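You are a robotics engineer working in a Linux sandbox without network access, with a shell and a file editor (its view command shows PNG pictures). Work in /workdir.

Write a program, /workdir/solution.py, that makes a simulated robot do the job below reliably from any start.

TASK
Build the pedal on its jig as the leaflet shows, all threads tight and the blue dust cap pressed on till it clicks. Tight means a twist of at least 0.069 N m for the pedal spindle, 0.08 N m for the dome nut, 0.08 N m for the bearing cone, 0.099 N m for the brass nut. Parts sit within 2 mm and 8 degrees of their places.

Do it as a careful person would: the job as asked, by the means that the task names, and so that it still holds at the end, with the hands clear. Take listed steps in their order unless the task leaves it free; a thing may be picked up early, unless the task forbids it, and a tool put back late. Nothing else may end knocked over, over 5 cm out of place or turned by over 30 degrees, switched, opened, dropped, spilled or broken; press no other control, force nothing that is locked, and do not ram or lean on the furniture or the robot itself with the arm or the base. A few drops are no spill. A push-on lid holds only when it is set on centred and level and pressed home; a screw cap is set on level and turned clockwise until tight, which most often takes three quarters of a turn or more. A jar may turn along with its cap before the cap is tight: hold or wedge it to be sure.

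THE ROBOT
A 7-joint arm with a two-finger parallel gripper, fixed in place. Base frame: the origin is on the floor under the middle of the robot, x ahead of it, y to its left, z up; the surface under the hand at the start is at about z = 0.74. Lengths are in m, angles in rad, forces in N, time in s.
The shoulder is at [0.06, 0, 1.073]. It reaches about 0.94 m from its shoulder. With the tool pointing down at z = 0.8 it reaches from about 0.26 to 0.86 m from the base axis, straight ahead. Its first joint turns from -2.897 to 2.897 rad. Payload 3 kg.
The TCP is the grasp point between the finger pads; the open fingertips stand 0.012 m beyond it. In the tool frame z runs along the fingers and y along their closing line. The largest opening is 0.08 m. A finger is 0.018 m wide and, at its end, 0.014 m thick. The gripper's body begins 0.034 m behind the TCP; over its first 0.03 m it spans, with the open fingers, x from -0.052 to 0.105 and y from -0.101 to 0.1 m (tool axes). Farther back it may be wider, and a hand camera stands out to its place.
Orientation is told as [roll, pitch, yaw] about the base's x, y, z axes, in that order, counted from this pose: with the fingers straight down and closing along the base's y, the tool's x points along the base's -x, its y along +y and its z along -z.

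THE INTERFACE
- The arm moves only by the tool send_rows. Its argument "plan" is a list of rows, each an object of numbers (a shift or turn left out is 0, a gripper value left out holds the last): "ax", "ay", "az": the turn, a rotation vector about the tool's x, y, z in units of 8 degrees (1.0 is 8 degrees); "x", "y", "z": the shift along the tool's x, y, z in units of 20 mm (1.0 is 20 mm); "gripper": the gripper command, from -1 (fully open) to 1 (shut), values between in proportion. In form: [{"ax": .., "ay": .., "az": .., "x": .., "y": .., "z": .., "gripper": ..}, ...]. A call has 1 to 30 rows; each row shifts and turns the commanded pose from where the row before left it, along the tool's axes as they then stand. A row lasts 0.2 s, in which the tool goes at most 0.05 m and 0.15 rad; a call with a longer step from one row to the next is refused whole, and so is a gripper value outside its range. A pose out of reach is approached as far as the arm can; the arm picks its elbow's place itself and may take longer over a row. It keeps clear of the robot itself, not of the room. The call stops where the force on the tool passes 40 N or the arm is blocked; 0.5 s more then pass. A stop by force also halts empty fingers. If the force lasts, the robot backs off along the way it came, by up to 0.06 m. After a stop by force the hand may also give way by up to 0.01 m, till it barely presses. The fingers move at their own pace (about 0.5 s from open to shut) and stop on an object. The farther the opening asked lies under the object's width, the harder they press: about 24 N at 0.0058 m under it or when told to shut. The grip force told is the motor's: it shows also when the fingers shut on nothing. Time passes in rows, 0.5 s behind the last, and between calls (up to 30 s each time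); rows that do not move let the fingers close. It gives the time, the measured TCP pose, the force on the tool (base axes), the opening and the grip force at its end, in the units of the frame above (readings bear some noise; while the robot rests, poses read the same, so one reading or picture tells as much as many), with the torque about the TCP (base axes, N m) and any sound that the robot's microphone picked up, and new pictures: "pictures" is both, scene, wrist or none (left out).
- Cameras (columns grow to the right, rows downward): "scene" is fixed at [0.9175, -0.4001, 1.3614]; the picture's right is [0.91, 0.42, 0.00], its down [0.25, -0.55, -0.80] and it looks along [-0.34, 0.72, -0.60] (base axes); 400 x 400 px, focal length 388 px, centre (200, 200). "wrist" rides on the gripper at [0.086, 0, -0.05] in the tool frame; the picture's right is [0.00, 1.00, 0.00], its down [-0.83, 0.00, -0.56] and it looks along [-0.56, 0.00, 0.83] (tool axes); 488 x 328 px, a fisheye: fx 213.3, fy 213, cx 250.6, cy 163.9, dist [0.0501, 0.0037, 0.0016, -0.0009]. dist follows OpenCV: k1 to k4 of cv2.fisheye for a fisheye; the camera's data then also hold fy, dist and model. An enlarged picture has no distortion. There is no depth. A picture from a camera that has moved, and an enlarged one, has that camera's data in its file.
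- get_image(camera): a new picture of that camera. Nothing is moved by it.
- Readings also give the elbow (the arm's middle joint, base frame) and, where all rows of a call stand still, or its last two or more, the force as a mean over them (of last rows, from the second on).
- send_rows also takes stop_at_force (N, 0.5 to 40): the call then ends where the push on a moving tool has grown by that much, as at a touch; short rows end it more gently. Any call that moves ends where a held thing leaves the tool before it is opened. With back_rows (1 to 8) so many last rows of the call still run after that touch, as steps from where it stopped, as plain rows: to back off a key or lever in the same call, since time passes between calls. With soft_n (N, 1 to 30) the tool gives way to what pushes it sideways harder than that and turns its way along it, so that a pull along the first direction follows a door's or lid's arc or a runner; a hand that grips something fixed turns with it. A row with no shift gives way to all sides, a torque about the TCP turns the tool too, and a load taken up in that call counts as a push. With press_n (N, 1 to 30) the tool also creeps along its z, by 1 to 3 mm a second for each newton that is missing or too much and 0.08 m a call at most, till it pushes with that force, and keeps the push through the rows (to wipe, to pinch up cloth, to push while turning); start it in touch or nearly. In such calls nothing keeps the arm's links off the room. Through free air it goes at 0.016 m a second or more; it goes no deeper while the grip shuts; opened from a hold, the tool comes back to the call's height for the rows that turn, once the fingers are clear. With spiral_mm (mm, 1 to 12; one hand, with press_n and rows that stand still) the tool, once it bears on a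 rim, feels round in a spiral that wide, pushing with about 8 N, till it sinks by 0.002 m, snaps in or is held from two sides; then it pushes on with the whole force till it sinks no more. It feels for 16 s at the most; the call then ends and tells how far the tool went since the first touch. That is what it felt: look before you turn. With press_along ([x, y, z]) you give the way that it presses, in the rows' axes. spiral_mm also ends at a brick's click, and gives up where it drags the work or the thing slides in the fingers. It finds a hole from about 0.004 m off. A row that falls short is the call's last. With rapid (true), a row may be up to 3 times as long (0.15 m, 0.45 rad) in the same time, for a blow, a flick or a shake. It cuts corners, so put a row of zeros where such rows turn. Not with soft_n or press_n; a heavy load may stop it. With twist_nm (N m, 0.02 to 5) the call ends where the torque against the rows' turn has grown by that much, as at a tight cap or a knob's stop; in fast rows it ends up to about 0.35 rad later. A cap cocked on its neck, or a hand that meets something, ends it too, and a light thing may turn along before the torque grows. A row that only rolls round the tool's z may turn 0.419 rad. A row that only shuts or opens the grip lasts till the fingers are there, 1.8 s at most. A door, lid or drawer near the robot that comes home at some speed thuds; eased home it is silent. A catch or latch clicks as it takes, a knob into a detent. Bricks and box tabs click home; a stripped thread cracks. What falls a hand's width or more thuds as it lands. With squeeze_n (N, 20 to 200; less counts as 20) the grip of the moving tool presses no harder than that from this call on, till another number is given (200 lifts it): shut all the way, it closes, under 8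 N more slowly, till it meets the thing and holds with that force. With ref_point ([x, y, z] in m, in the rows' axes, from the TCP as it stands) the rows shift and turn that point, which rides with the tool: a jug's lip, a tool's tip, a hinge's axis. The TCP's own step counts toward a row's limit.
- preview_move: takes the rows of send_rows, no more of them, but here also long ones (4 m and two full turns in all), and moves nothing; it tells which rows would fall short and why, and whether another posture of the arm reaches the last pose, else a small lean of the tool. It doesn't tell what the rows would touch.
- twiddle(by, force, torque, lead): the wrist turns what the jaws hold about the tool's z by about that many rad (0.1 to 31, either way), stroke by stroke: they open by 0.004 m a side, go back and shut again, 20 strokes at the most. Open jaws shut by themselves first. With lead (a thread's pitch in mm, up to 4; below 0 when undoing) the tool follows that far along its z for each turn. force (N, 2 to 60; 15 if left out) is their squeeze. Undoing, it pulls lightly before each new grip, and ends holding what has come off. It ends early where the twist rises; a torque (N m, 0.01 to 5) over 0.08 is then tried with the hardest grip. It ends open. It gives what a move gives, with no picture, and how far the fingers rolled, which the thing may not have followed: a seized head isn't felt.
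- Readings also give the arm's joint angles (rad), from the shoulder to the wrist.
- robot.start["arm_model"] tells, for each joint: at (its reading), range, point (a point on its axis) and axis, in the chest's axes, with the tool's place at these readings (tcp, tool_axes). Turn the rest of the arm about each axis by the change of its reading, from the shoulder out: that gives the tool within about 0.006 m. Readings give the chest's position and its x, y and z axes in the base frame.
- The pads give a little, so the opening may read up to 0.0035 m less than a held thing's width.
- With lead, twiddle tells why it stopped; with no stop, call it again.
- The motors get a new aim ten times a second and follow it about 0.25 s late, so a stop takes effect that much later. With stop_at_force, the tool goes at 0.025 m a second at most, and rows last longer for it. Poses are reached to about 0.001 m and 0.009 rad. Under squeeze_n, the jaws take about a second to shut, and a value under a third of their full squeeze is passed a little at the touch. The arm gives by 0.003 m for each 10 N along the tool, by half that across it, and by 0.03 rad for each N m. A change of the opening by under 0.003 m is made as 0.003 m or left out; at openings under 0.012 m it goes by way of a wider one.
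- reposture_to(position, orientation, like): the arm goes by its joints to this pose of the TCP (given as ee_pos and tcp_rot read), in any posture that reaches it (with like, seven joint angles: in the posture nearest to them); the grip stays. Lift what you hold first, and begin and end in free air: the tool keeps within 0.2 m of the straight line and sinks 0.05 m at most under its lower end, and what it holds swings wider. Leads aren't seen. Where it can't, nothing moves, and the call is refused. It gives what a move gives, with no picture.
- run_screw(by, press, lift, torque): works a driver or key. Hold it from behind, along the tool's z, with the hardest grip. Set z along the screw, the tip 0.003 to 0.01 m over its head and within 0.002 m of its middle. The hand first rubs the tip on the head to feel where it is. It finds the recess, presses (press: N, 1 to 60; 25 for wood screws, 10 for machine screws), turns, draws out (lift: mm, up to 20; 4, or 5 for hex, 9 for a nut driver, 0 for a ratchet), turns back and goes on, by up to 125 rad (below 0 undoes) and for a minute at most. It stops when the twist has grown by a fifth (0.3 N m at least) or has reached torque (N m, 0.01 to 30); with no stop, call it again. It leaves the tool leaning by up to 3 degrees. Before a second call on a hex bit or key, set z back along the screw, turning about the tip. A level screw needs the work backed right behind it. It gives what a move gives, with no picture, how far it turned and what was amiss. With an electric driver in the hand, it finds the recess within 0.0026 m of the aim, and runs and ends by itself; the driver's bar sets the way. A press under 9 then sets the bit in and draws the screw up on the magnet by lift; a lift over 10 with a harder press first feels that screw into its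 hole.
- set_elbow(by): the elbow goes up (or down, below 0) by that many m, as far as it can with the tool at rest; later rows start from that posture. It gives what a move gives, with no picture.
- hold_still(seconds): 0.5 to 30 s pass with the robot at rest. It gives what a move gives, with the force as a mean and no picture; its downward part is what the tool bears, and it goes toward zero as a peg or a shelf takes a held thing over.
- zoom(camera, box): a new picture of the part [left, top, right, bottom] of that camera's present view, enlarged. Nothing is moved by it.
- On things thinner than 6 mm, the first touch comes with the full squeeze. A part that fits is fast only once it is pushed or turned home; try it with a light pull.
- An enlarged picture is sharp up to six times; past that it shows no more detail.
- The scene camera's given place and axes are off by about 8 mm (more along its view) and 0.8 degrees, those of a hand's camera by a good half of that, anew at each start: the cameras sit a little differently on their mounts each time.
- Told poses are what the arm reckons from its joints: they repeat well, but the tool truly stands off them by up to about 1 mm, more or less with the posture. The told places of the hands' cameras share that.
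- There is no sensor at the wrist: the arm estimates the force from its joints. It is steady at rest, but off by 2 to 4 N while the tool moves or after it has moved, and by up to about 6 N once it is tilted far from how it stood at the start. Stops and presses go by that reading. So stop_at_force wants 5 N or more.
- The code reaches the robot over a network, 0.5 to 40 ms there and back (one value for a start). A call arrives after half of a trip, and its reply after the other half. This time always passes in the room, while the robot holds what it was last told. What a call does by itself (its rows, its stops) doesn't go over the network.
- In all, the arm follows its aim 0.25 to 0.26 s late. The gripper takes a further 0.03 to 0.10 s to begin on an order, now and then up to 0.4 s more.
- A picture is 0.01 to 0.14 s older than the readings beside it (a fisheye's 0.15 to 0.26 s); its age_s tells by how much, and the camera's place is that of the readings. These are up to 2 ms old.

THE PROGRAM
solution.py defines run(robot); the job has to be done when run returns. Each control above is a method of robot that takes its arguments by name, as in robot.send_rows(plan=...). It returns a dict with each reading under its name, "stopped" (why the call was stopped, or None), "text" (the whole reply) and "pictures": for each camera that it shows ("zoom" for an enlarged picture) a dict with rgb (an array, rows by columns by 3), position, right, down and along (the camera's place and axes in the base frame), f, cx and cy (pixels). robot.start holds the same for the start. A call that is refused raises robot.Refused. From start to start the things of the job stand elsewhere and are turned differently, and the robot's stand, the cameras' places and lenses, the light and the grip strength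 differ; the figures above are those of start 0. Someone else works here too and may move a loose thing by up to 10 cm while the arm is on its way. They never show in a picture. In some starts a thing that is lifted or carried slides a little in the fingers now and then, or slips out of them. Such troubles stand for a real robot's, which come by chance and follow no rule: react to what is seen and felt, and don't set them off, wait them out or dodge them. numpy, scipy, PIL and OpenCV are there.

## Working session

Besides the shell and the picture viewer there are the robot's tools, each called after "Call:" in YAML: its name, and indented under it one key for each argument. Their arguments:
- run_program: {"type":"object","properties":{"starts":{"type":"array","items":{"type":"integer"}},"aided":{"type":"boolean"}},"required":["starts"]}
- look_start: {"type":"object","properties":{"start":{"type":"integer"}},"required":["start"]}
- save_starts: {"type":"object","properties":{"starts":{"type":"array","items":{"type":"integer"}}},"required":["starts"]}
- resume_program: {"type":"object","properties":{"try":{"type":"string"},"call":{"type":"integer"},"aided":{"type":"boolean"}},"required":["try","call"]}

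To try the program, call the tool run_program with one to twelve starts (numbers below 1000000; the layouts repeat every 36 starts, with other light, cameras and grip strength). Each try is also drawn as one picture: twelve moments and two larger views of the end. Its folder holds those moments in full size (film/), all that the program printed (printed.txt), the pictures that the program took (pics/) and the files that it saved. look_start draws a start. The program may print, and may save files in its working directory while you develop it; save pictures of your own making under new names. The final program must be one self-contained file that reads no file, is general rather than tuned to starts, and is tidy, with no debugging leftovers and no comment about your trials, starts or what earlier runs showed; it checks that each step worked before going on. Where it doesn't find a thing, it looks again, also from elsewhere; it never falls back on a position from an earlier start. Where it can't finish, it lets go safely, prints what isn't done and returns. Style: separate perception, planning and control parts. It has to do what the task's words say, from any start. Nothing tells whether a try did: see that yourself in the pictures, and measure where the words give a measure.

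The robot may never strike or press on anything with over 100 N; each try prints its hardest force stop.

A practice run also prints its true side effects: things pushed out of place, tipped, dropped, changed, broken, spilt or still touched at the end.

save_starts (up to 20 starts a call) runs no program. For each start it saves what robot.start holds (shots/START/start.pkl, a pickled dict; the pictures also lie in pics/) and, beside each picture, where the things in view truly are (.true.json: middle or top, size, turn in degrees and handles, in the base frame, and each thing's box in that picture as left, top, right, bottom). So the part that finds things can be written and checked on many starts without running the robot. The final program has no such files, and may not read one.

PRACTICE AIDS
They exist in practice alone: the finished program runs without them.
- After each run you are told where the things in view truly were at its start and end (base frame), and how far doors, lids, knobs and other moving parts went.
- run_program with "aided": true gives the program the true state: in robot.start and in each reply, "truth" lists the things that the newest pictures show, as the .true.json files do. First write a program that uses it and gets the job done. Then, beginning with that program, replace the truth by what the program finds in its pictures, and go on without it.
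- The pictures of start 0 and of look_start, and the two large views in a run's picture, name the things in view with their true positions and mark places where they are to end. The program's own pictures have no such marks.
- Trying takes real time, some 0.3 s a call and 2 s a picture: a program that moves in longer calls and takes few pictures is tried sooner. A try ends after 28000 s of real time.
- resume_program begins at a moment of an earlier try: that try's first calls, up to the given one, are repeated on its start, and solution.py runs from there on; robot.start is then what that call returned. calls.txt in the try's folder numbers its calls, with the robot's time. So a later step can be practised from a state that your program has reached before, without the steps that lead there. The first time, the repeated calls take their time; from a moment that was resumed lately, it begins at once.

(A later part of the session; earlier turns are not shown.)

```bash
cd /workdir && cat src/60_arm.py src/62_hand.py src/64_scout.py
```

```text
# ----------------------------------------------------------------------------------------------
# Control
# ----------------------------------------------------------------------------------------------

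class Trouble(Exception):
    """A step did not go as planned."""


class Arm:
    """Moves the tool to poses of the calibrated frame and keeps the latest readings."""

    def __init__(self, robot):
        self.robot = robot
        self.kinematics = Kinematics(robot.start)
        self.calibration = Calibration(self.kinematics)
        self.sounds = []
        self._read(robot.start)
        self._aim = self._told

    def _read(self, reply):
        self.joints = np.array(reply['joint angles'], float)
        self.opening, self.squeeze = reply['opening'], reply['gripper_force']
        self.sounds += [line for line in reply.get('text', '').splitlines() if line.startswith('heard')]
        self._told = Pose(reply['ee_pos'], Rotation.from_euler('xyz', reply['tcp_rot']).as_matrix() @ DOWN)
        self._error = self.calibration.arm(self.joints)
        self.pose = self._error @ self._told
        self._settled = False
        return reply

    @staticmethod
    def _halt(reply):
        """Why a move has to end: the robot has stopped it, or the arm has touched something."""
        return reply['stopped'] or next((line for line in reply['text'].splitlines() if 'leant on' in line), None)

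    def sighted(self, tool):
        """Takes the tool's pose from the camera's, which is read more finely."""
        self.pose = tool

    @property
    def aim(self):
        return self._error @ self._aim

    def settle(self):
        if not self._settled:
            self.wait(0.5)

    def wait(self, seconds):
        self._read(self.robot.hold_still(seconds=seconds))
        self._settled = True

    def _rows(self, poses):
        rows, last = [], self._aim
        for pose in poses:
            pose = self._error.inv() @ pose
            step = last.inv() @ pose
            values = np.r_[step.p / 0.02, rotvec(step.R) / (8 * DEG)]
            rows.append({k: float(v) for k, v in zip(('x', 'y', 'z', 'ax', 'ay', 'az'), values)})
            last = pose
        return rows, last

    def run(self, poses, openings=(), **options):
        """Passes through the poses; gives the reason if the robot stopped on the way.

        `openings` holds pairs of a pose's number and the opening that the jaws get there.
        """
        for first in range(0, len(poses), 30):
            rows, last = self._rows(poses[first:first + 30])
            for number, opening in openings:
                if 0 <= number - first < 30:
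                    rows[number - first]['gripper'] = float(np.clip(1 - opening / 0.04, -1, 1))
            before = self._aim
            reply = self._read(self.robot.send_rows(plan=rows, **options))
            stopped, self._aim = self._halt(reply), last
            if stopped and "row's line" in stopped:
                way = unit(last.p - before.p)
                self._aim = Pose(last.p + way * ((self._told.p - last.p) @ way), last.R)
            elif stopped:
                self._aim = self._told
            slack = 1 if np.linalg.norm(reply['contact_force']) < 6 else 4
            if np.dot(self._aim.gap(self._told), (1 / (3 * MM), 1 / (2 * DEG))) > slack:
                self._aim = self._told
            if stopped:
                return stopped
        return None

    def move(self, target, step=0.035, turn=0.13, **options):
        return self.run(between(self.aim, target, step, turn), **options)

    def shift(self, by, step=0.01, **options):
        return self.move(self.aim.shifted(by), step, **options)

    def grip(self, opening, **options):
        self.run([self.aim], [(0, opening)], **options)
        self._settled = True

    def align(self, target, point, fine=False):
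        """Moves to the target and corrects the aim until a point of the tool is plumb with its place there.

        The arm moves in whole millimetres; `fine` lets a slight tilt take a point under the TCP the last of the way.
        """
        stopped = self.move(target, 0.01)
        for _ in range(6 if fine else 2):
            self.settle()
            point_now = self.pose(point)
            error, lever = (target(point) - point_now) * [1, 1, 0], self.pose.p[2] - point_now[2]
            tilting = fine and lever > 0.025 and np.linalg.norm(error) < 0.9 * MM
            if stopped or np.linalg.norm(error) < (0.3 if tilting else 0.6) * MM:
                break
            stopped = self.move(self.aim.turned(np.cross(error, Z) / lever)) if tilting else self.shift(error)
        return stopped

    def reposture(self, goal):
        """Turns the joints evenly to a posture, in stages short enough to keep the tool near its course."""
        start = self.joints
        for share in steps(np.abs(goal - start)[:6].max(), 1.3)[1:]:
            joints = start + share * (goal - start)
            told = self.kinematics.chain(joints)[2]
            angles = Rotation.from_matrix(told.R @ DOWN).as_euler('xyz')
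            try:
                reply = self._read(self.robot.reposture_to(position=told.p.tolist(), orientation=angles.tolist(),
                                                           like=joints.tolist()))
            except self.robot.Refused:
                return self._retrace(goal)
            stopped = self._halt(reply)
            self._aim = self._told if stopped else told
            if stopped:
                return stopped
        return None

    def _retrace(self, goal):
        """Leads the tool along the way that it would take if the joints turned evenly to a posture."""
        change, path = goal - self.joints, [self.aim]
        for share in steps(np.abs(change).max(), 0.1)[1:]:
            path += between(path[-1], self.kinematics.chain(self.joints + share * change)[2], 0.035, 0.13)
        return self.run(path[1:])

    def twiddle(self, **options):
        """Gives whether the twist reached the torque asked for."""
        reply = self._read(self.robot.twiddle(**options))
        self._aim = self._told
        return 'rose to the torque' in reply['text']



class Hand:
    """Travels over the bench, takes parts and lets them go."""

    def __init__(self, arm, planner):
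        self.arm, self.planner, self.world = arm, planner, planner.world
        self.part = self.grip = None    # what it holds, and how
        self.peg = None                 # the pose in which that stood on its peg, if it did

    def holds(self, part, width):
        """Whether the jaws are closed on a part of about that width. A soft one may hardly press back."""
        pressing = self.arm.squeeze > 1 or part.kind.soft
        return pressing and max(width - 5.5 * MM, MM) < self.arm.opening < width + 2.2 * MM

    def check(self, stopped=None, may_touch=False):
        """Raises Trouble if the part is gone from the jaws or a move was cut short."""
        if self.part and ('left the tool' in (stopped or '') or not self.holds(self.part, self.grip.width)):
            name, self.part = self.part.name, None
            raise Trouble(f'the {name} slipped out of the jaws')
        if stopped and not may_touch:
            raise Trouble(stopped)

    def travel(self, goal, joints, opening=None):
        """Goes to a pose over everything in the way. The planner is told of a goal that was not reached."""
        stopped = self._travel(goal, joints, opening)
        if not stopped and np.dot(self.arm.pose.gap(goal), (1 / (8 * MM), 1 / (5 * DEG))) > 1:
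            stopped = 'the arm fell short'
        self.check(stopped, may_touch=True)
        if stopped:
            self.planner.failures.append(goal)
            self.arm.shift(0.02 * Z)
            raise Trouble(stopped)

    def _travel(self, goal, joints, opening):
        """The jaws get their new opening at the top of the way. Gives the reason if the way was cut short."""
        arm, space = self.arm, self.planner.space()
        load = self.part and (self.part.shape, self.grip.hold)
        changes = opening is not None and abs(opening - arm.opening) > 2 * MM
        openings = np.linspace(arm.opening, opening, 3) if changes else [arm.opening]
        up, across, down = space.route(arm.aim, arm.joints, goal, joints, openings, load)
        postures = arm.kinematics.follow(arm.joints, up + across + down)
        if not postures or np.abs(postures[-1] - joints).max() > 0.6 or not all(map(space.arm_fits, postures[1::2])):
            swing = space.swing(arm.aim, arm.joints, goal, joints, openings, load)
            if swing is None:
                return 'there is no way for the arm'
            up, postures, down = swing
            stopped = arm.run(up[1:]) or next(filter(None, map(arm.reposture, postures)), None)
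            if stopped:
                return stopped
            up, across, down = [], between(arm.aim, down[0], 0.03, 0.13), down[1:-2] + slowly(down[-3:])
        pause = (up + across or [arm.aim])[-1:] * (4 - len(across) if changes else 0)
        return arm.run(up + across + pause + down, [(len(up), opening)] if changes else [])

    def hover(self, stop, opening=None):
        self.travel(stop.tool.shifted(stop.rise * Z), stop.joints, opening)

    def lower(self, z, force, step=5 * MM):
        """Goes straight down until the TCP is at that height or meets that force; gives how far it is short."""
        start, drop = self.arm.aim, self.arm.pose.p[2] - z
        near, end = (start.shifted(-depth * Z) for depth in (max(drop - 4 * MM, 0), drop))
        path = between(start, near, step, 1) + between(near, end, 1.5 * MM, 1)
        self.check(self.arm.run(path, stop_at_force=force), may_touch=True)
        return self.arm.pose.p[2] - z

    def rise(self, z):
        self.check(self.arm.shift((z - self.arm.pose.p[2]) * Z, 8 * MM))

    def take(self, part, grip, top):
        """From above a part, goes down, grips it and lifts it back to the height `top`."""
        arm, tool = self.arm, part.pose @ grip.hold.inv()
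        self.check(arm.align(tool.shifted((top - tool.p[2]) * Z), grip.hold(grip.contact)))
        if self.lower(tool.p[2], 12) < 2.5 * MM:
            arm.settle()
            before, opening = arm.pose.inv() @ part.pose, arm.opening
            arm.grip(grip.width - 4 * MM if part.kind.soft else 0, squeeze_n=part.kind.squeeze)
            if self.holds(part, grip.width):
                R = turn_onto(before.R @ grip.hold.R[1], Y) @ before.R
                hold = Pose(before(grip.contact) * [1, 0, 1] - R @ grip.contact, R)
                self.peg = part.pose if self.world.on_peg(part, 4 * MM) else None
                self.part, self.grip, part.pose = part, Grip(hold, grip.contact, grip.width), None
                return self.rise(top)
            arm.grip(opening)
        self.planner.failures.append(tool)
        self.rise(top)
        raise Trouble(f'the jaws missed the {part.name}')

    def bring(self, goal, height, force, leeway=2.5 * MM):
        """Lines the held part up at a height over a pose and lowers it there; gives whether it got there."""
        tool = goal @ self.grip.hold.inv()
        self.check(self.arm.align(tool.shifted(height * Z), self.grip.hold.p, self.part.kind.keyed))
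        return self.lower(tool.p[2], force, 3 * MM) < leeway

    def release(self, opening):
        part, self.part = self.part, None
        part.pose = self.arm.pose @ self.grip.hold
        self.arm.grip(opening)

    def stroke(self, drop, opening):
        """Grips what is between the jaws, turns it clockwise while sinking a little, lets go and turns back."""
        start, shares = self.arm.aim, np.arange(1, 6) / 5
        forth = [start @ Pose(share * drop * Z, rot(share * SWEEP * Z)) for share in shares]
        back = [start @ Pose(drop * Z, rot((1 - share) * SWEEP * Z)) for share in shares]
        self.check(self.arm.run([start] + forth + forth[-1:] * 2 + back, [(0, 0), (7, opening)], squeeze_n=20))


# Places of the camera and middles of its pictures for an overview (jig's frame), a second choice after the first.
OVERVIEWS = ([((0.22, -0.18), 0.12, 0.62), ((-0.02, -0.18), -0.02, 0.76), ((-0.26, -0.18), -0.2, 0.62)],
             [((0.32, 0.03), 0.18, 0.62), ((0.05, 0.02), 0, 0.9), ((-0.32, 0.03), -0.3, 0.62)])
# Heading (from the jig's y axis), lean, distance and height of the camera for each calibration view.
JIG_VIEWS = ((0, 20, 0.19, 0.19), (55, 0, 0.1, 0.2), (105, 0, 0.1, 0.19), (0, 0, 0.09, 0.19), (-55, 0, 0.1, 0.2),
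             (-105, 0, 0.1, 0.19))


def eyes(views):
    return [view.pose.p for view in views]


class Scout:
    """Moves the camera about and keeps the picture of the world up to date."""

    def __init__(self, robot, hand):
        self.robot, self.hand = robot, hand
        self.arm, self.planner, self.world = hand.arm, hand.planner, hand.world
        self.eye = Eye(robot, self.arm)
        self.overviews = 0
        self.missing = []       # the parts that the last survey did not find

    def stand(self, eye, yaw, lean=0.0):
        """Takes the camera to a point or near it, if it can."""
        station = self.planner.station(self.planner.space(), eye, yaw, lean)
        if station:
            self.hand.travel(*station, 0.08)
        return bool(station)

    def picture(self, points, margin=6 * MM):
        view = self.eye.close(points, margin)
        if view is None:
            raise Trouble('the camera cannot see the place')
        return view

    def sightings(self):
        """Places where the jig seems to be: in the scene picture, then in pictures from around the robot."""
        level = self.world.level
        yield spot_jig(View(self.robot.get_image(camera='scene')['pictures']['scene']), level)
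        for bearing in heading(self.robot.start['ee_pos']) + np.array([0, -35, 35]) * DEG:
            if self.stand(0.45 * along(bearing) + (level + 0.42) * Z, bearing):
                yield spot_jig(self.eye.wide(), level)

    def find_jig(self):
        for fit, point in self.sightings():
            bearing = heading(point)
            if fit > 0.25 and self.stand(point - 0.15 * along(bearing) + 0.38 * Z, bearing):
                view = self.eye.panorama(upright(point, bearing), (0.28, 0.28))
                score, pose = search(JIG, [view], [Pose(point, R) for R in attitudes(JIG)], 0.045, level=True)
                if score > LIKELY:
                    self.world.jig.pose = pose
                    return
        raise Trouble('the jig was not found')

    def overview(self, stations):
        """Pictures of the whole bench, each time from slightly different places."""
        jig, views, aside = self.world.jig.pose, [], min(self.overviews, 1) * 0.05 * along(2.4 * self.overviews)
        self.overviews += 1
        for place, middle, width in stations:
            if self.stand(jig([*place, 0.39]) + aside, jig.yaw + math.pi / 2):
                views.append(self.eye.panorama(jig @ Pose([middle, 0.06, 0]), (width, 0.62)))
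        return views

    def calibrate(self):
        """Looks at the jig from several sides and at the fingers, and solves for the camera and the arm."""
        arm, jig, jig_views, finger_views = self.arm, self.world.jig, [], []
        for opening, sides in ((0.02, [0]), (0.05, [1, -1]), (0.08, [1, -1])):
            arm.grip(opening)
            finger_views += [self.picture(arm.pose(side * (opening / 2 + 0.006) * Y), 0.022) for side in sides]
        for extra in (0, 25):
            for turn, lean, distance, height in JIG_VIEWS:
                yaw = jig.pose.yaw + (90 + turn + extra) * DEG
                if self.stand(jig.pose.p - distance * along(yaw) + height * Z, yaw, lean * DEG):
                    jig_views.append(self.picture(jig.pose(JIG.shape.hull), 12 * MM))
            jig.pose = arm.calibration.solve(jig.pose, jig_views, finger_views)
            if len(jig_views) > 3 and edge_support(JIG.shape, jig.pose, jig_views)[0] > 0.55:
                self.world.level = jig.pose.p[2]
                return
        raise Trouble('the camera could not be calibrated')

    def first_survey(self):
        """Finds the jig and what stands around it, calibrates, and then finds the parts."""
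        world, views = self.world, []
        self.find_jig()
        for stations in OVERVIEWS:
            views += self.overview(stations)
            if find_fixtures(world, views):
                break
        else:
            raise Trouble('the boards and the leaflet were not found')
        for part in world.parts:
            part.pose = world.peg(part)
        self.calibrate()
        for view in views:
            self.arm.calibration.apply(view)
        self.survey(views)

    def survey(self, views=None):
        """Finds the boards and the loose parts anew, from a second side if any is missing."""
        world = self.world
        views = views or self.overview(OVERVIEWS[0])
        for part in filter(world.on_peg, world.loose()):
            part.pose = None
        find_fixtures(world, views)
        find_parts(world, views, world.loose())
        missing = [part for part in world.loose() if part.pose is None]
        if missing:
            find_parts(world, views + self.overview(OVERVIEWS[1]), missing, FAINT)
        self.missing = [part for part in missing if part.pose is None]

    def astray(self, part):
        """Whether a part has been lost since the last survey."""
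        return part.pose is None and part not in self.missing

    def account(self):
        if any(map(self.astray, self.world.loose())):
            self.survey()

    def visit(self, points, other_eyes=(), margin=12 * MM):
        """A near picture of some points from a good side."""
        viewpoint = self.planner.viewpoint(self.planner.space(), points, self.arm.joints, other_eyes)
        if viewpoint is None:
            raise Trouble('there is no place to look from')
        self.hand.travel(*viewpoint, 0.08)
        return self.picture(points, margin)

    def look_at(self, part):
        """Takes a part's pose anew from near views, and gives those."""
        views, hints, doubts, points = [], [], 0, part.pose(part.shape.sample)
        enough = SURE if self.world.letdowns(part, part.pose) else CLEAR
        while len(views) < 3:
            views.append(self.visit(points, eyes(views), (12 + 10 * doubts) * MM))
            score, pose, flat = examine(self.world, part, views, hints, doubts)
            hints.append(pose)
            doubtful = score < enough or np.linalg.norm(pose(part.shape.centre) - part.centre) > (8 + 7 * doubts) * MM
            if score > enough and len(views) == 3 or not doubtful and (flat or len(views) > 1):
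                part.pose = pose
                return views
            doubts += doubtful
        self.world.mirages.append((part.kind, part.centre))
        part.pose = None
        raise Trouble(f'the {part.name} was not found')

    def confirm(self, part, views):
        """From above a part, refines its pose with one more view."""
        view = self.picture(part.pose(part.shape.hull))
        for fit in (functools.partial(polish, pose=part.pose), examine):
            score, pose, _ = fit(self.world, part, views=views + [view])
            alone, count = likeness(part.kind, pose, [view], self.world.bodies([part]))
            if score > LIKELY and (count <= 30 or alone > 0.7 * LIKELY):
                break
        else:
            raise Trouble(f'the {part.name} has moved')
        part.pose, planned = part.kind.nearest_twin(pose, part.pose), part.pose
        if not alike(part.kind, pose, planned, 0.2):
            raise Trouble(f'the {part.name} lies otherwise than it seemed')

    def review_hold(self, views=()):
        """Measures how the part sits in the jaws; gives whether that has changed much."""
        hand, shape, grip = self.hand, self.hand.part.shape, self.hand.grip
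        self.arm.settle()
        view = self.picture((self.arm.pose @ grip.hold)(shape.hull), 6 * MM + 0.3 * shape.radius)
        hold = measure_hold(hand.part.kind, grip, [view, *views], self.world.bodies())
        hand.grip = Grip(hold, hold.inv()(grip.hold(grip.contact)), grip.width)
        shift = np.linalg.norm(hold(grip.contact) - grip.hold(grip.contact))
        return shift > 1.5 * MM or hold.gap(grip.hold)[1] > 3 * DEG

    def review_entry(self, step, entered=False):
        """Looks at the mouth of a mate and, unless that hides its foot, at the held part.

        Gives whether the part has slid in the jaws, how well the mouth shows, and the step's entry pose.
        """
        hand, world, mate = self.hand, self.world, self.world.mate(step)
        self.arm.settle()
        mouth, corners = world.seat(step, step.entry).p, mate.pose(mate.shape.hull)
        rim = corners[corners[:, 2] > corners[:, 2].max() - 5 * MM] if step.rocks else []
        view = self.picture([mouth - 0.012 * Z, mouth + HOVER * MM * Z, *rim], 0.012)
        slid = not entered and self.review_hold([view])
        others = world.bodies([mate]) + [(hand.part.shape, view.tool @ hand.grip.hold)]
        return slid, *measure_seat(world, step, [view], others)

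    def locate(self, part, step, views, expected):
        """The likeness and pose of a part on the line of its seat, once that line has been checked."""
        world = self.world
        if step.x:
            others = world.bodies([world.mate(step), part]) + [(part.shape, world.seat(step, expected))]
            world.move_mate(step, measure_seat(world, step, views, others)[1])
        return find_in_line(world, part, step, views, expected)

    def inspect(self, part, step, expected):
        """Finds a part on the line of its seat, from two sides or, if in doubt, from three.

        One that may have fallen anywhere has to show plainly, unless the bench was searched for it in vain.
        """
        world = self.world
        enough = (SURE if step.x else CERTAIN) if self.astray(part) else LIKELY if step.x else SURE
        heights = (step.seat, expected + 6 if part.pose else step.entry)
        points = np.vstack([world.seat(step, height)(part.shape.sample) for height in heights])
        views = [self.visit(points)]
        for _ in range(2):
            views.append(self.visit(points, eyes(views)))
            score, pose = self.locate(part, step, views, expected)
            if score > max(enough, SURE) and abs(world.height(pose) - expected) < 1.2:
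                break
        part.pose = pose if score > enough else None
```

```bash
cd /workdir && cat dev/trace.py; cat dev/p1.py; grep -n "force\b\|40\.\|stop" runs/040_start264/log.txt | grep -v "stop_at\|None" | head -20
```

```text
# dev tracing by monkeypatch: log.txt, overlays o*.jpg, cases.pkl, state snapshots
def jf(w,p): 
    if p is None: return 'None'
    q=w.jig.pose.inv()@p if w.jig.pose else p
    return '(%.1f %.1f %.1f y%.1f t%.1f)'%(*(q.p*1e3),q.yaw/DEG,q.tilt/DEG)
ST={'calls':0,'t':0,'b':None}
def tlog(*a): log('%4d %3d'%(ST['t'],ST['calls']),*a)
def jpg(ims,tag):
    N[0]+=1; ims=[cv2.resize(i,(int(400*i.shape[1]/i.shape[0]),400),interpolation=cv2.INTER_AREA) for i in ims]
    cv2.imwrite('o%03d_%s.jpg'%(N[0],tag.replace(' ','_')),np.hstack(ims)[...,::-1],[1,85]); return N[0]
def ov(view,shape,pose,others=()):
    im=view.rgb.copy(); P,_=visible_contour(view,shape,pose,others)
    for u,v in view.project(pose(P)): cv2.circle(im,(int(round((u-.5)*16)),int(round((v-.5)*16))),10,(0,255,0),-1,cv2.LINE_AA,4)
    return im
def pk(x):
    if isinstance(x,Pose): return ('P',x.p,x.R)
    if isinstance(x,View): return ('V',{k:pk(v) for k,v in x.__dict__.items() if k not in('tone','colours','busy','hand','rgb')},cv2.imencode('.jpg',x.rgb,[1,97])[1])
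    if isinstance(x,list): return [pk(v) for v in x]
    return x
def wstate(w): return dict(level=w.level,table=w.table,poses=[pk(t.pose) for t in [w.jig,w.leaflet]+w.boards+w.parts],built=[w.parts.index(p) for p in w.built],cal=ST['b'].arm.calibration.values)
def case(kind,n,**kw):
    with open('cases.pkl','ab') as f: pickle.dump(dict(kind=kind,n=n,world=wstate(ST['b'].world),**{k:pk(v) for k,v in kw.items()}),f)
def wrapf(owner,name):
    def deco(f):
        old=owner[name] if isinstance(owner,dict) else getattr(owner,name)
        new=lambda *a,**k:f(old,*a,**k)
        if isinstance(owner,dict): owner[name]=new
        else: setattr(owner,name,new)
    return deco
G=globals()
STD=('time','ee_pos','tcp_rot','contact_force','ft_torque','opening','gripper_force','joint angles','elbow','chest position','chest axes',"joints allow a turn about the tool's z of",'stops so far','mean force')
class Spy:
    def __init__(s,r): s.r=r; s.start=r.start; s.Refused=r.Refused
    def __getattr__(s,n):
        def f(**k):
            ST['calls']+=1
            try: r=getattr(s.r,n)(**k)
            except s.Refused as e: tlog('REFUSED',n,e); raise
            ST['t']=r.get('time',ST['t'])
            if n in('send_rows','twiddle','reposture_to'):
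                x=[l[:110] for l in r['text'].split('\n') if l.split(':')[0] not in STD and l and not l.startswith('mean force') and (not l.startswith('rows') or 'short' in l)]; ST['F']=r['contact_force']
                if r['stopped'] or n=='twiddle' or any('heard' in l or 'short' in l for l in x): tlog('  *',n,'z%.1f'%((r['ee_pos'][2]-0.74)*1e3),'F',r['contact_force'],'o%.1f'%(r['opening']*1e3),' | '.join(x).replace('the force on the tool changed by as much as was asked; the commanded pose now lies on the ro','TOUCH')[:200])
            return r
        return f
@wrapf(Trouble,'__init__')
def _(old,s,*a): old(s,*a); tlog('TROUBLE',*a,'o%.1f F%.1f'%(ST['b'].arm.opening*1e3,ST['b'].arm.squeeze))
@wrapf(G,'examine')
def _(old,w,part,views,*a):
    p0=part.pose; t=time.process_time(); r=old(w,part,views,*a); n=jpg([ov(v,part.shape,r[1],w.bodies([part])) for v in views],'look_'+part.name)
    case('examine',n,part=w.parts.index(part),views=views,out=r[1])
    tlog(' look #%d'%n,part.name,'s%.2f'%r[0],'flat' if r[2] else 'FREE',jf(w,r[1]),'moved %.1f'%(np.linalg.norm(r[1](part.shape.centre)-part.centre)*1e3),'%.1fs'%(time.process_time()-t)); return r
@wrapf(Scout,'confirm')
def _(old,s,part,views):
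    p0=part.pose; oldp=G['polish']; got=[]
    G['polish']=lambda w,part,pose,views:got.append((views,oldp(w,part,pose,views))) or got[-1][1]
    try: return old(s,part,views)
    finally:
        G['polish']=oldp; w=s.world
        if got:
            vs,r=max(got,key=lambda g:g[1][0]); n=jpg([ov(vs[-1],part.shape,r[1],w.bodies([part]))],'conf_'+part.name); case('confirm',n,part=w.parts.index(part),views=vs,before=p0,out=r[1])
            tlog(' conf #%d'%n,'s%.2f'%r[0],'alone %.2f/%d'%likeness(part.kind,r[1],vs[-1:],w.bodies([part])),'flat' if r[2] else 'FREE',jf(w,r[1]),'d',np.round((r[1](part.shape.centre)-p0(part.shape.centre))*1e3,1))
@wrapf(G,'measure_hold')
def _(old,kind,grip,views,others):
    hold,contact=grip.hold,grip.contact; h=old(kind,grip,views,others); T=views[0].tool; w=ST['b'].world; n=jpg([ov(v,kind.shape,T@h,others) for v in views],'hold_'+ST['b'].hand.part.name)
    case('hold',n,part=w.parts.index(ST['b'].hand.part),step=len(w.built),views=views,hold=hold,contact=contact,width=grip.width,out=h)
    tlog(' hold #%d'%n,'s%.2f'%edge_support(kind.shape,T@h,views,others)[0],'d',np.round((h(contact)-hold(contact))*1e3,2),np.round(rotvec(h.R@hold.R.T)/DEG,1),'o%.1f'%(views[0].opening*1e3)); return h
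@wrapf(G,'measure_seat')
def _(old,w,step,views,others):
    R_=old(w,step,views,others); r=R_[1]; s=w.seat(step,step.entry); m=w.mate(step); p=r@s.inv()@m.pose
    n=jpg([ov(v,m.shape,p,others) for v in views],'seat_'+step.part) if ST['b'].hand.part else 0
    tlog(' seat #%d'%n,'s%.2f'%R_[0],jf(w,r),'was',jf(w,s)); return R_
@wrapf(G,'find_in_line')
def _(old,w,part,step,views,expected):
    t=time.process_time(); r=old(w,part,step,views,expected); n=jpg([ov(v,part.shape,r[1],w.bodies([part])) for v in views],'line_'+part.name)
    case('line',n,part=w.parts.index(part),step=len(w.built),views=views,expected=expected,out=r[1])
    tlog(' line #%d'%n,part.name,'s%.2f'%r[0],jf(w,r[1]),'exp %.1f'%expected,'%.1fs'%(time.process_time()-t)); return r
def pdesc(w,p):
    if p is None: return 'NONE'
    g=p.grip; f=lambda t:'f%d l%d'%(wrap(facing(t)-w.jig.pose.yaw)/DEG,np.sign(-t.R[2,0])*round(lean_of(t)/DEG))
    return 'c%.1f w%.0f pad%s pick %s o%.0f > %s z%.0f o%.0f'%(p.cost,g.width*1e3,np.round(g.hold(g.contact)[::2]*1e3).astype(int),f(p.pick.tool),p.pick.opening*1e3,f(p.place.tool),w.height(p.place.tool@g.hold),p.place.opening*1e3)
for _n in('fitting','transfer','sweep'):
    @wrapf(Planner,_n)
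    def _(old,s,part,*a,_n=_n,**k):
        t=time.process_time(); r=old(s,part,*a,**k)
        if s is ST['b'].planner: tlog(' plan',_n,part.name,pdesc(s.world,r),'%.1fs'%(time.process_time()-t))
        return r
@wrapf(Planner,'drag')
def _(old,s,part):
    t=time.process_time(); r=old(s,part); tlog(' plan drag',part.name,r and ('c%.1f'%r.cost,jf(s.world,r.tool),jf(s.world,r.onward[-1])),'%.1fs'%(time.process_time()-t)); return r
@wrapf(Planner,'awkward')
def _(old,s): r=old(s); tlog('awkward',[p.name for p in r]); return r
@wrapf(Arm,'align')
def _(old,s,T,pt,*a,**k):
    c=ST['calls']; r=old(s,T,pt,*a,**k); tlog(' align',ST['calls']-c,np.round((s.pose(pt)-T(pt))*1e3,1),'%.1fdeg'%(s.pose.gap(T)[1]/DEG)); return r
@wrapf(Hand,'take')
def _(old,s,part,grip,top):
    old(s,part,grip,top); tlog(' took o%.1f/%.1f F%.0f'%(s.arm.opening*1e3,grip.width*1e3,s.arm.squeeze),'off',np.round((s.grip.hold(grip.contact)-grip.hold(grip.contact))*1e3,1))
@wrapf(Hand,'lower')
def _(old,s,z,*a):
    r=old(s,z,*a)
    if r>1.2*MM: tlog(' lower short %.1f'%(r*1e3),ST['F'],np.round(s.arm.joints,2))
    return r
@wrapf(Hand,'release')
def _(old,s,o): tlog(' release',jf(s.world,s.arm.pose@s.grip.hold)); old(s,o)
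@wrapf(G,'find_parts')
def _(old,w,views,parts,*a):
    t=time.process_time(); parts=list(parts); old(w,views,parts,*a)
    ims=[]
    for v in views:
        im=v.rgb
        for th in w.known(): 
            v2=copy.copy(v); v2.rgb=im; im=ov(v2,th.shape,th.pose)
        ims.append(im)
    N[0]+=1; cv2.imwrite('o%03d_survey.jpg'%N[0],np.hstack([cv2.resize(i,(i.shape[1]*800//i.shape[0],800),interpolation=cv2.INTER_AREA) for i in ims])[...,::-1]); case('survey',N[0],views=views)
    tlog('survey #%d'%N[0],'%.1fs'%(time.process_time()-t),'; '.join('%s %s'%(p.name,jf(w,p.pose)) for p in parts if not w.on_peg(p)))
@wrapf(Calibration,'solve')
def _(old,s,jig,a,b): r=old(s,jig,a,b); tlog('cal',len(a),'s%.2f'%edge_support(JIG.shape,r,a)[0],fmt(r),np.round(s.values*1e3,1)); return r
@wrapf(Builder,'perform')
def _(old,s,step):
    k=STEPS.index(step)
    if k>=LAST: raise SystemExit
    if not os.path.exists('s%d.pkl'%k): pickle.dump(dict(calls=ST['calls'],world=wstate(s.world),start={k:v for k,v in ST['start'].items() if k in('arm_model','pictures')}),open('s%d.pkl'%k,'wb'))
    tlog('== STEP',k,step.part,'real %d cpu %d'%(time.time()-T0,time.process_time())); return old(s,step)
@wrapf(Builder,'__init__')
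def _(old,s,r): ST['b']=s; old(s,r)
def unpk(x):
    if isinstance(x,tuple) and len(x)==3 and isinstance(x[0],str) and x[0]=='P': return Pose(x[1],x[2])
    if isinstance(x,tuple) and len(x)==3 and isinstance(x[0],str) and x[0]=='V':
        v=View.__new__(View); v.__dict__.update({k:unpk(y) for k,y in x[1].items()}); v.rgb=cv2.imdecode(x[2],1)
        back=v.pose.inv()@v.tool; v.hand=[(PALM,back)]+[(FINGERS[s],back@Pose(s*v.opening/2*Y)) for s in FINGERS]; return v
    if isinstance(x,list): return [unpk(y) for y in x]
    return x
def restore(w,d):
    w.level,w.table=d['level'],d['table']
    for t,p in zip([w.jig,w.leaflet]+w.boards+w.parts,d['poses']): t.pose=unpk(p)
    w.built=[w.parts[i] for i in d['built']]; return w
LAST=99; RESUME=None; DROPS={}
@wrapf(Hand,'travel')
def _(old,s,*a):
    todo=DROPS.get(int(os.getcwd().split('start')[-1]),[]); k=len(s.world.built)
    ST['drop']=bool(s.part and k in todo and s.part.name==STEPS[k].part)
    if ST['drop']: todo.remove(k)
    return old(s,*a)
@wrapf(Arm,'run')
def _(old,s,poses,openings=(),**k):
    if not (ST.get('drop') and len(poses)>3): return old(s,poses,openings,**k)
    ST['drop']=False; n=min(int(np.random.default_rng(ST['calls']).integers(4,16)),len(poses)-1)
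    old(s,(poses+poses[-1:]*3)[:n+3],[(n,min(s.opening+.012,.08))]); s.grip(0); tlog('INDUCED DROP',jf(ST['b'].world,s.pose))
    return 'the held thing left the tool'
@wrapf(G,'run')
def _(old,robot):
    if RESUME:
        d=pickle.load(open(RESUME,'rb')); ST['calls']=d['calls']
        for k,v in d['start'].items(): robot.start[k]=v
        def build(s):
            restore(s.world,d['world']); s.arm.calibration.values=d['world']['cal']; s.arm._read(robot.start)
            for step in STEPS[len(s.world.built):]: s.persist(functools.partial(s.perform,step),8)
        Builder.build=build
    ST['start']=robot.start
    try: old(Spy(robot))
    except SystemExit: pass
    except Exception:
        import traceback; log(traceback.format_exc()); print('CRASH')
    import resource; tlog('END real %d cpu %d rss %d'%(time.time()-T0,time.process_time(),resource.getrusage(0).ru_maxrss/1000))
from s4 import *
import sys
def desc(w,p):
    if p is None: return 'NONE'
    g=p.grip; f=lambda t:'f%d l%d'%(wrap(facing(t)-w.jig.pose.yaw)/DEG,np.sign(-t.R[2,0])*lean_of(t)/DEG)
    return 'c%.1f w%.0f pad%s pick %s o%.0f > %s z%.0f o%.0f'%(p.cost,g.width*1e3,np.round(g.hold(g.contact)[::2]*1e3).astype(int),f(p.pick.tool),p.pick.opening*1e3,f(p.place.tool),w.height(p.place.tool@g.hold),p.place.opening*1e3)
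def move(w,pl,part):
    t=time.time(); p=pl.transfer(part); print('   T',part.name,'tilt %d'%(part.pose.tilt/DEG),desc(w,p),'%.1fs'%(time.time()-t))
    if p is None:
        o=pl.obstacle(part)
        return o and move(w,pl,o)
    if p: part.pose=w.settled(part,p.place.tool@p.grip.hold) or p.place.tool@p.grip.hold
    return p
if __name__=='__main__':
 for i in list(map(int,sys.argv[2:])) or SEEN:
    vs,w,cal=loadw(i); pl=Planner(w,cal.kinematics); print('==',i); T=time.time()
    for p in w.parts:
        s=w.settled(p,p.pose)
        if s and s.gap(p.pose)[1]<(20 if p.shape.radius<0.02 else 6 if p.name=='cup plate' else 3)*DEG: p.pose=s
    for r in range(4):
        t=time.time(); A=pl.awkward(); print('  awkward',[p.name for p in A],'%.1fs'%(time.time()-t))
        if not [p for p in A if move(w,pl,p)]: break
    for k,st in enumerate(STEPS):
        part=w.part_for(st)
        if st.better: t=time.time(); print('   better',desc(w,pl.fitting(part,st.better)),'%.1fs'%(time.time()-t))
        for n in range(3):
            t=time.time(); p=pl.fitting(part,st,EASY); t=time.time()-t
            if p is None or p.cost>float(sys.argv[1]) or t>2: print('  ',k,st.part,'tilt %d'%(part.pose.tilt/DEG),desc(w,p),'%.1fs'%t)
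            if p or not move(w,pl,part): break
        part.pose=w.seat(st); w.built.append(part)
    print('   total %.0f s'%(time.time()-T))
1:  41  54 cal 6 s0.78 [647.15 208.76 740.33] yaw -45.0 tilt 0.0 [-1.7  1.  -4.  -0.3  8.4 -3.3  0.1 -0.1 -0.5 -0.2 -0.4]
22: 203 128  release (-20.0 -140.8 1.2 y89.8 t0.2)
31: 243 153  release (-40.1 -99.6 0.1 y3.8 t0.2)
32: 253 160  look #15 dome nut s0.84 flat (-40.4 -99.4 0.1 y4.2 t0.2) moved 0.3 0.5s
56: 410 254   * send_rows z142.1 F [-1.5, -0.4, 0.7] o10.6 stopped in row 8: TOUCH
59: 427 263  line #26 spindle s0.74 (-0.0 -0.1 41.1 y0.0 t0.1) exp 40.8 0.7s
71: 598 310   * twiddle z134.2 F [-0.8, 0.3, -0.4] o10.6 stopped: the force on the tool passed its limit at 40 N (the readings are from after the stop); the commanded  | fingers rolled: 0.0 | strokes: 0
77: 697 322   * twiddle z134.2 F [0.0, 0.9, -0.2] o18.7 fingers rolled: 0.314 | strokes: 2 | stopped: the twist at the wrist rose to the torque asked for
114: 883 431  look #46 barrel s0.81 flat (-140.4 46.2 9.9 y0.9 t0.1) moved 1.7 0.4s
116: 889 434  conf #47 s0.75 alone 0.82/198 flat (-140.4 46.1 10.0 y-149.9 t0.1) d [ 0.  -0.1  0.1]
137: 968 494   * send_rows z99.4 F [-0.1, -1.7, -1.3] o0.0 stopped in row 4: the held thing left the tool; the commanded pose is now the measured one
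190:1197 653   * send_rows z214.1 F [-0.8, -0.5, 0.4] o25.0 stopped in row 6: TOUCH
241:1399 796 survey #99 1.7s cup plate (-111.7 -40.8 15.5 y-7.5 t175.3); cap (58.5 98.6 -1.8 y45.0 t2.2); dome nut (-21.3 -140.5 -1.2 y93.2 t4.0); dome nut (-41.8 -96.8 -1.1 y2.5 t20.0)
254:1444 821  release (40.2 -139.8 5.8 y-96.3 t179.7)
255:1451 826  look #104 cup plate s0.90 flat (39.9 -140.0 5.8 y-96.3 t179.8) moved 0.4 0.5s
257:1455 829  look #105 cup plate s0.90 flat (39.9 -140.0 5.8 y-96.3 t179.8) moved 0.0 0.6s
262:1458 832  look #106 cup plate s0.90 flat (39.9 -140.0 5.8 y-96.3 t179.8) moved 0.0 0.4s
264:1465 835  conf #107 s0.91 alone 0.87/250 flat (40.0 -140.0 5.6 y-96.3 t179.8) d [ 0.1 -0.  -0.2]
269:1482 849  release (40.1 -140.4 6.6 y-65.7 t179.8)
270:1489 854  look #109 cup plate s0.91 flat (39.9 -140.5 5.8 y-65.5 t179.8) moved 0.3 0.6s
```

```bash
cd /workdir && grep -H "limit at 40" runs/03[3-9]*/log.txt runs/040*/log.txt | cut -c1-170; sed -n 52,80p runs/040_start264/log.txt | cut -c1-200
```

```text
runs/033_start78/log.txt: 319 182   * twiddle z134.8 F [-0.3, 0.3, -2.5] o10.6 stopped: the force on the tool passed its limit at 40 N (the readings are from after the st
runs/038_start195/log.txt: 333 199   * twiddle z135.2 F [1.1, 1.0, -1.6] o10.6 stopped: the force on the tool passed its limit at 40 N (the readings are from after the st
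runs/038_start196/log.txt: 159 130   * send_rows z13.4 F [0.1, -0.8, 1.9] o21.2 stopped in row 1: the force on the tool passed its limit at 40 N (the readings are from af
runs/039_start229/log.txt: 303 181   * send_rows z141.9 F [-2.6, -2.1, 2.8] o10.6 stopped in row 1: the force on the tool passed its limit at 40 N (the readings are from 
runs/039_start229/log.txt: 303 181 TROUBLE stopped in row 1: the force on the tool passed its limit at 40 N (the readings are from after the stop); the commanded pose is 
runs/039_start229/log.txt: 339 196   * send_rows z137.9 F [-0.6, 0.3, -0.4] o10.6 stopped in row 1: the force on the tool passed its limit at 40 N (the readings are from 
runs/039_start229/log.txt: 339 196 TROUBLE stopped in row 1: the force on the tool passed its limit at 40 N (the readings are from after the stop); the commanded pose is 
runs/040_start264/log.txt: 598 310   * twiddle z134.2 F [-0.8, 0.3, -0.4] o10.6 stopped: the force on the tool passed its limit at 40 N (the readings are from after the s
runs/040_start270/log.txt: 175 126   * send_rows z141.5 F [0.4, -1.1, -1.0] o10.5 stopped in row 1: the force on the tool passed its limit at 40 N (the readings are from 
runs/040_start270/log.txt: 175 126 TROUBLE stopped in row 1: the force on the tool passed its limit at 40 N (the readings are from after the stop); the commanded pose is 
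runs/040_start270/log.txt: 201 137   * send_rows z139.5 F [-0.4, -1.2, -0.8] o20.8 stopped in row 1: the force on the tool passed its limit at 40 N (the readings are from
runs/040_start270/log.txt: 201 137 TROUBLE stopped in row 1: the force on the tool passed its limit at 40 N (the readings are from after the stop); the commanded pose is 
 397 245  took o10.6/10.8 F28 off [0.1 0.  0.5]
 403 249  hold #24 s0.64 d [0.06 0.07 0.07] [ 0.1 -0.2  0. ] o10.6
 403 249  seat #25 s0.78 (-0.2 -0.0 46.3 y0.0 t0.0) was (0.0 -0.0 46.3 y0.0 t0.0)
 408 253  align 4 [-0.2  0.2  1.5] 0.1deg
 410 254   * send_rows z142.1 F [-1.5, -0.4, 0.7] o10.6 stopped in row 8: TOUCH
 410 254  lower short 2.7 [-1.5, -0.4, 0.7] [ 0.18  0.47  0.18  1.94 -0.12  0.74 -2.9 ]
 414 255  release (-0.1 0.7 41.0 y-145.0 t0.3)
 427 263  line #26 spindle s0.74 (-0.0 -0.1 41.1 y0.0 t0.1) exp 40.8 0.7s
 439 270  align 5 [ 0.6 -0.2 -0.5] 0.3deg
 477 282  line #27 spindle s0.63 (-0.2 0.0 37.4 y-0.1 t0.2) exp 37.5 0.4s
 498 290  line #28 spindle s0.58 (-0.1 -0.2 35.8 y0.0 t0.2) exp 35.4 0.3s
 503 294  line #29 spindle s0.60 (-0.1 -0.2 35.3 y0.0 t0.2) exp 35.4 0.5s
 512 296   * twiddle z134.2 F [-1.5, -0.5, 0.3] o19.0 fingers rolled: 1.92 | strokes: 2
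 523 298   * twiddle z135.1 F [-0.8, -1.8, 0.0] o18.7 fingers rolled: 1.92 | strokes: 2
 533 300   * twiddle z134.8 F [0.4, -0.8, 0.0] o18.7 fingers rolled: 1.92 | strokes: 2
 544 302   * twiddle z134.2 F [-0.3, 0.1, -0.6] o18.7 fingers rolled: 1.92 | strokes: 2
 556 304   * twiddle z134.6 F [-0.7, -0.3, -1.3] o18.7 fingers rolled: 1.92 | strokes: 2
 574 306   * twiddle z134.5 F [-0.3, 0.3, -1.1] o18.7 fingers rolled: 1.92 | strokes: 3
 593 308   * twiddle z134.3 F [0.1, -1.0, -0.5] o18.7 fingers rolled: 1.92 | strokes: 3
 598 310   * twiddle z134.2 F [-0.8, 0.3, -0.4] o10.6 stopped: the force on the tool passed its limit at 40 N (the readings are from after the stop); the commanded  | fingers rolled: 0.0 | strokes: 0
 613 312   * twiddle z135.1 F [0.9, 0.3, 0.3] o18.7 fingers rolled: 1.92 | strokes: 3
 625 314   * twiddle z134.7 F [-0.4, 0.3, -0.5] o18.7 fingers rolled: 1.92 | strokes: 2
 644 316   * twiddle z134.5 F [-0.3, -0.5, -0.1] o18.7 fingers rolled: 1.92 | strokes: 3
 663 318   * twiddle z134.3 F [-1.1, 1.1, -0.1] o18.7 fingers rolled: 1.92 | strokes: 3
 681 320   * twiddle z134.0 F [0.6, -1.1, -0.7] o18.7 fingers rolled: 1.92 | strokes: 3
 697 322   * twiddle z134.2 F [0.0, 0.9, -0.2] o18.7 fingers rolled: 0.314 | strokes: 2 | stopped: the twist at the wrist rose to the torque asked for
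 713 331  line #30 spindle s0.74 (0.0 -0.1 33.9 y0.0 t0.1) exp 34.4 0.6s
 713 331 == STEP 1 seal real 1196 cpu 215
 718 334  look #31 seal s0.85 flat (-225.7 -137.1 24.1 y-1.2 t0.1) moved 0.7 0.5s
```

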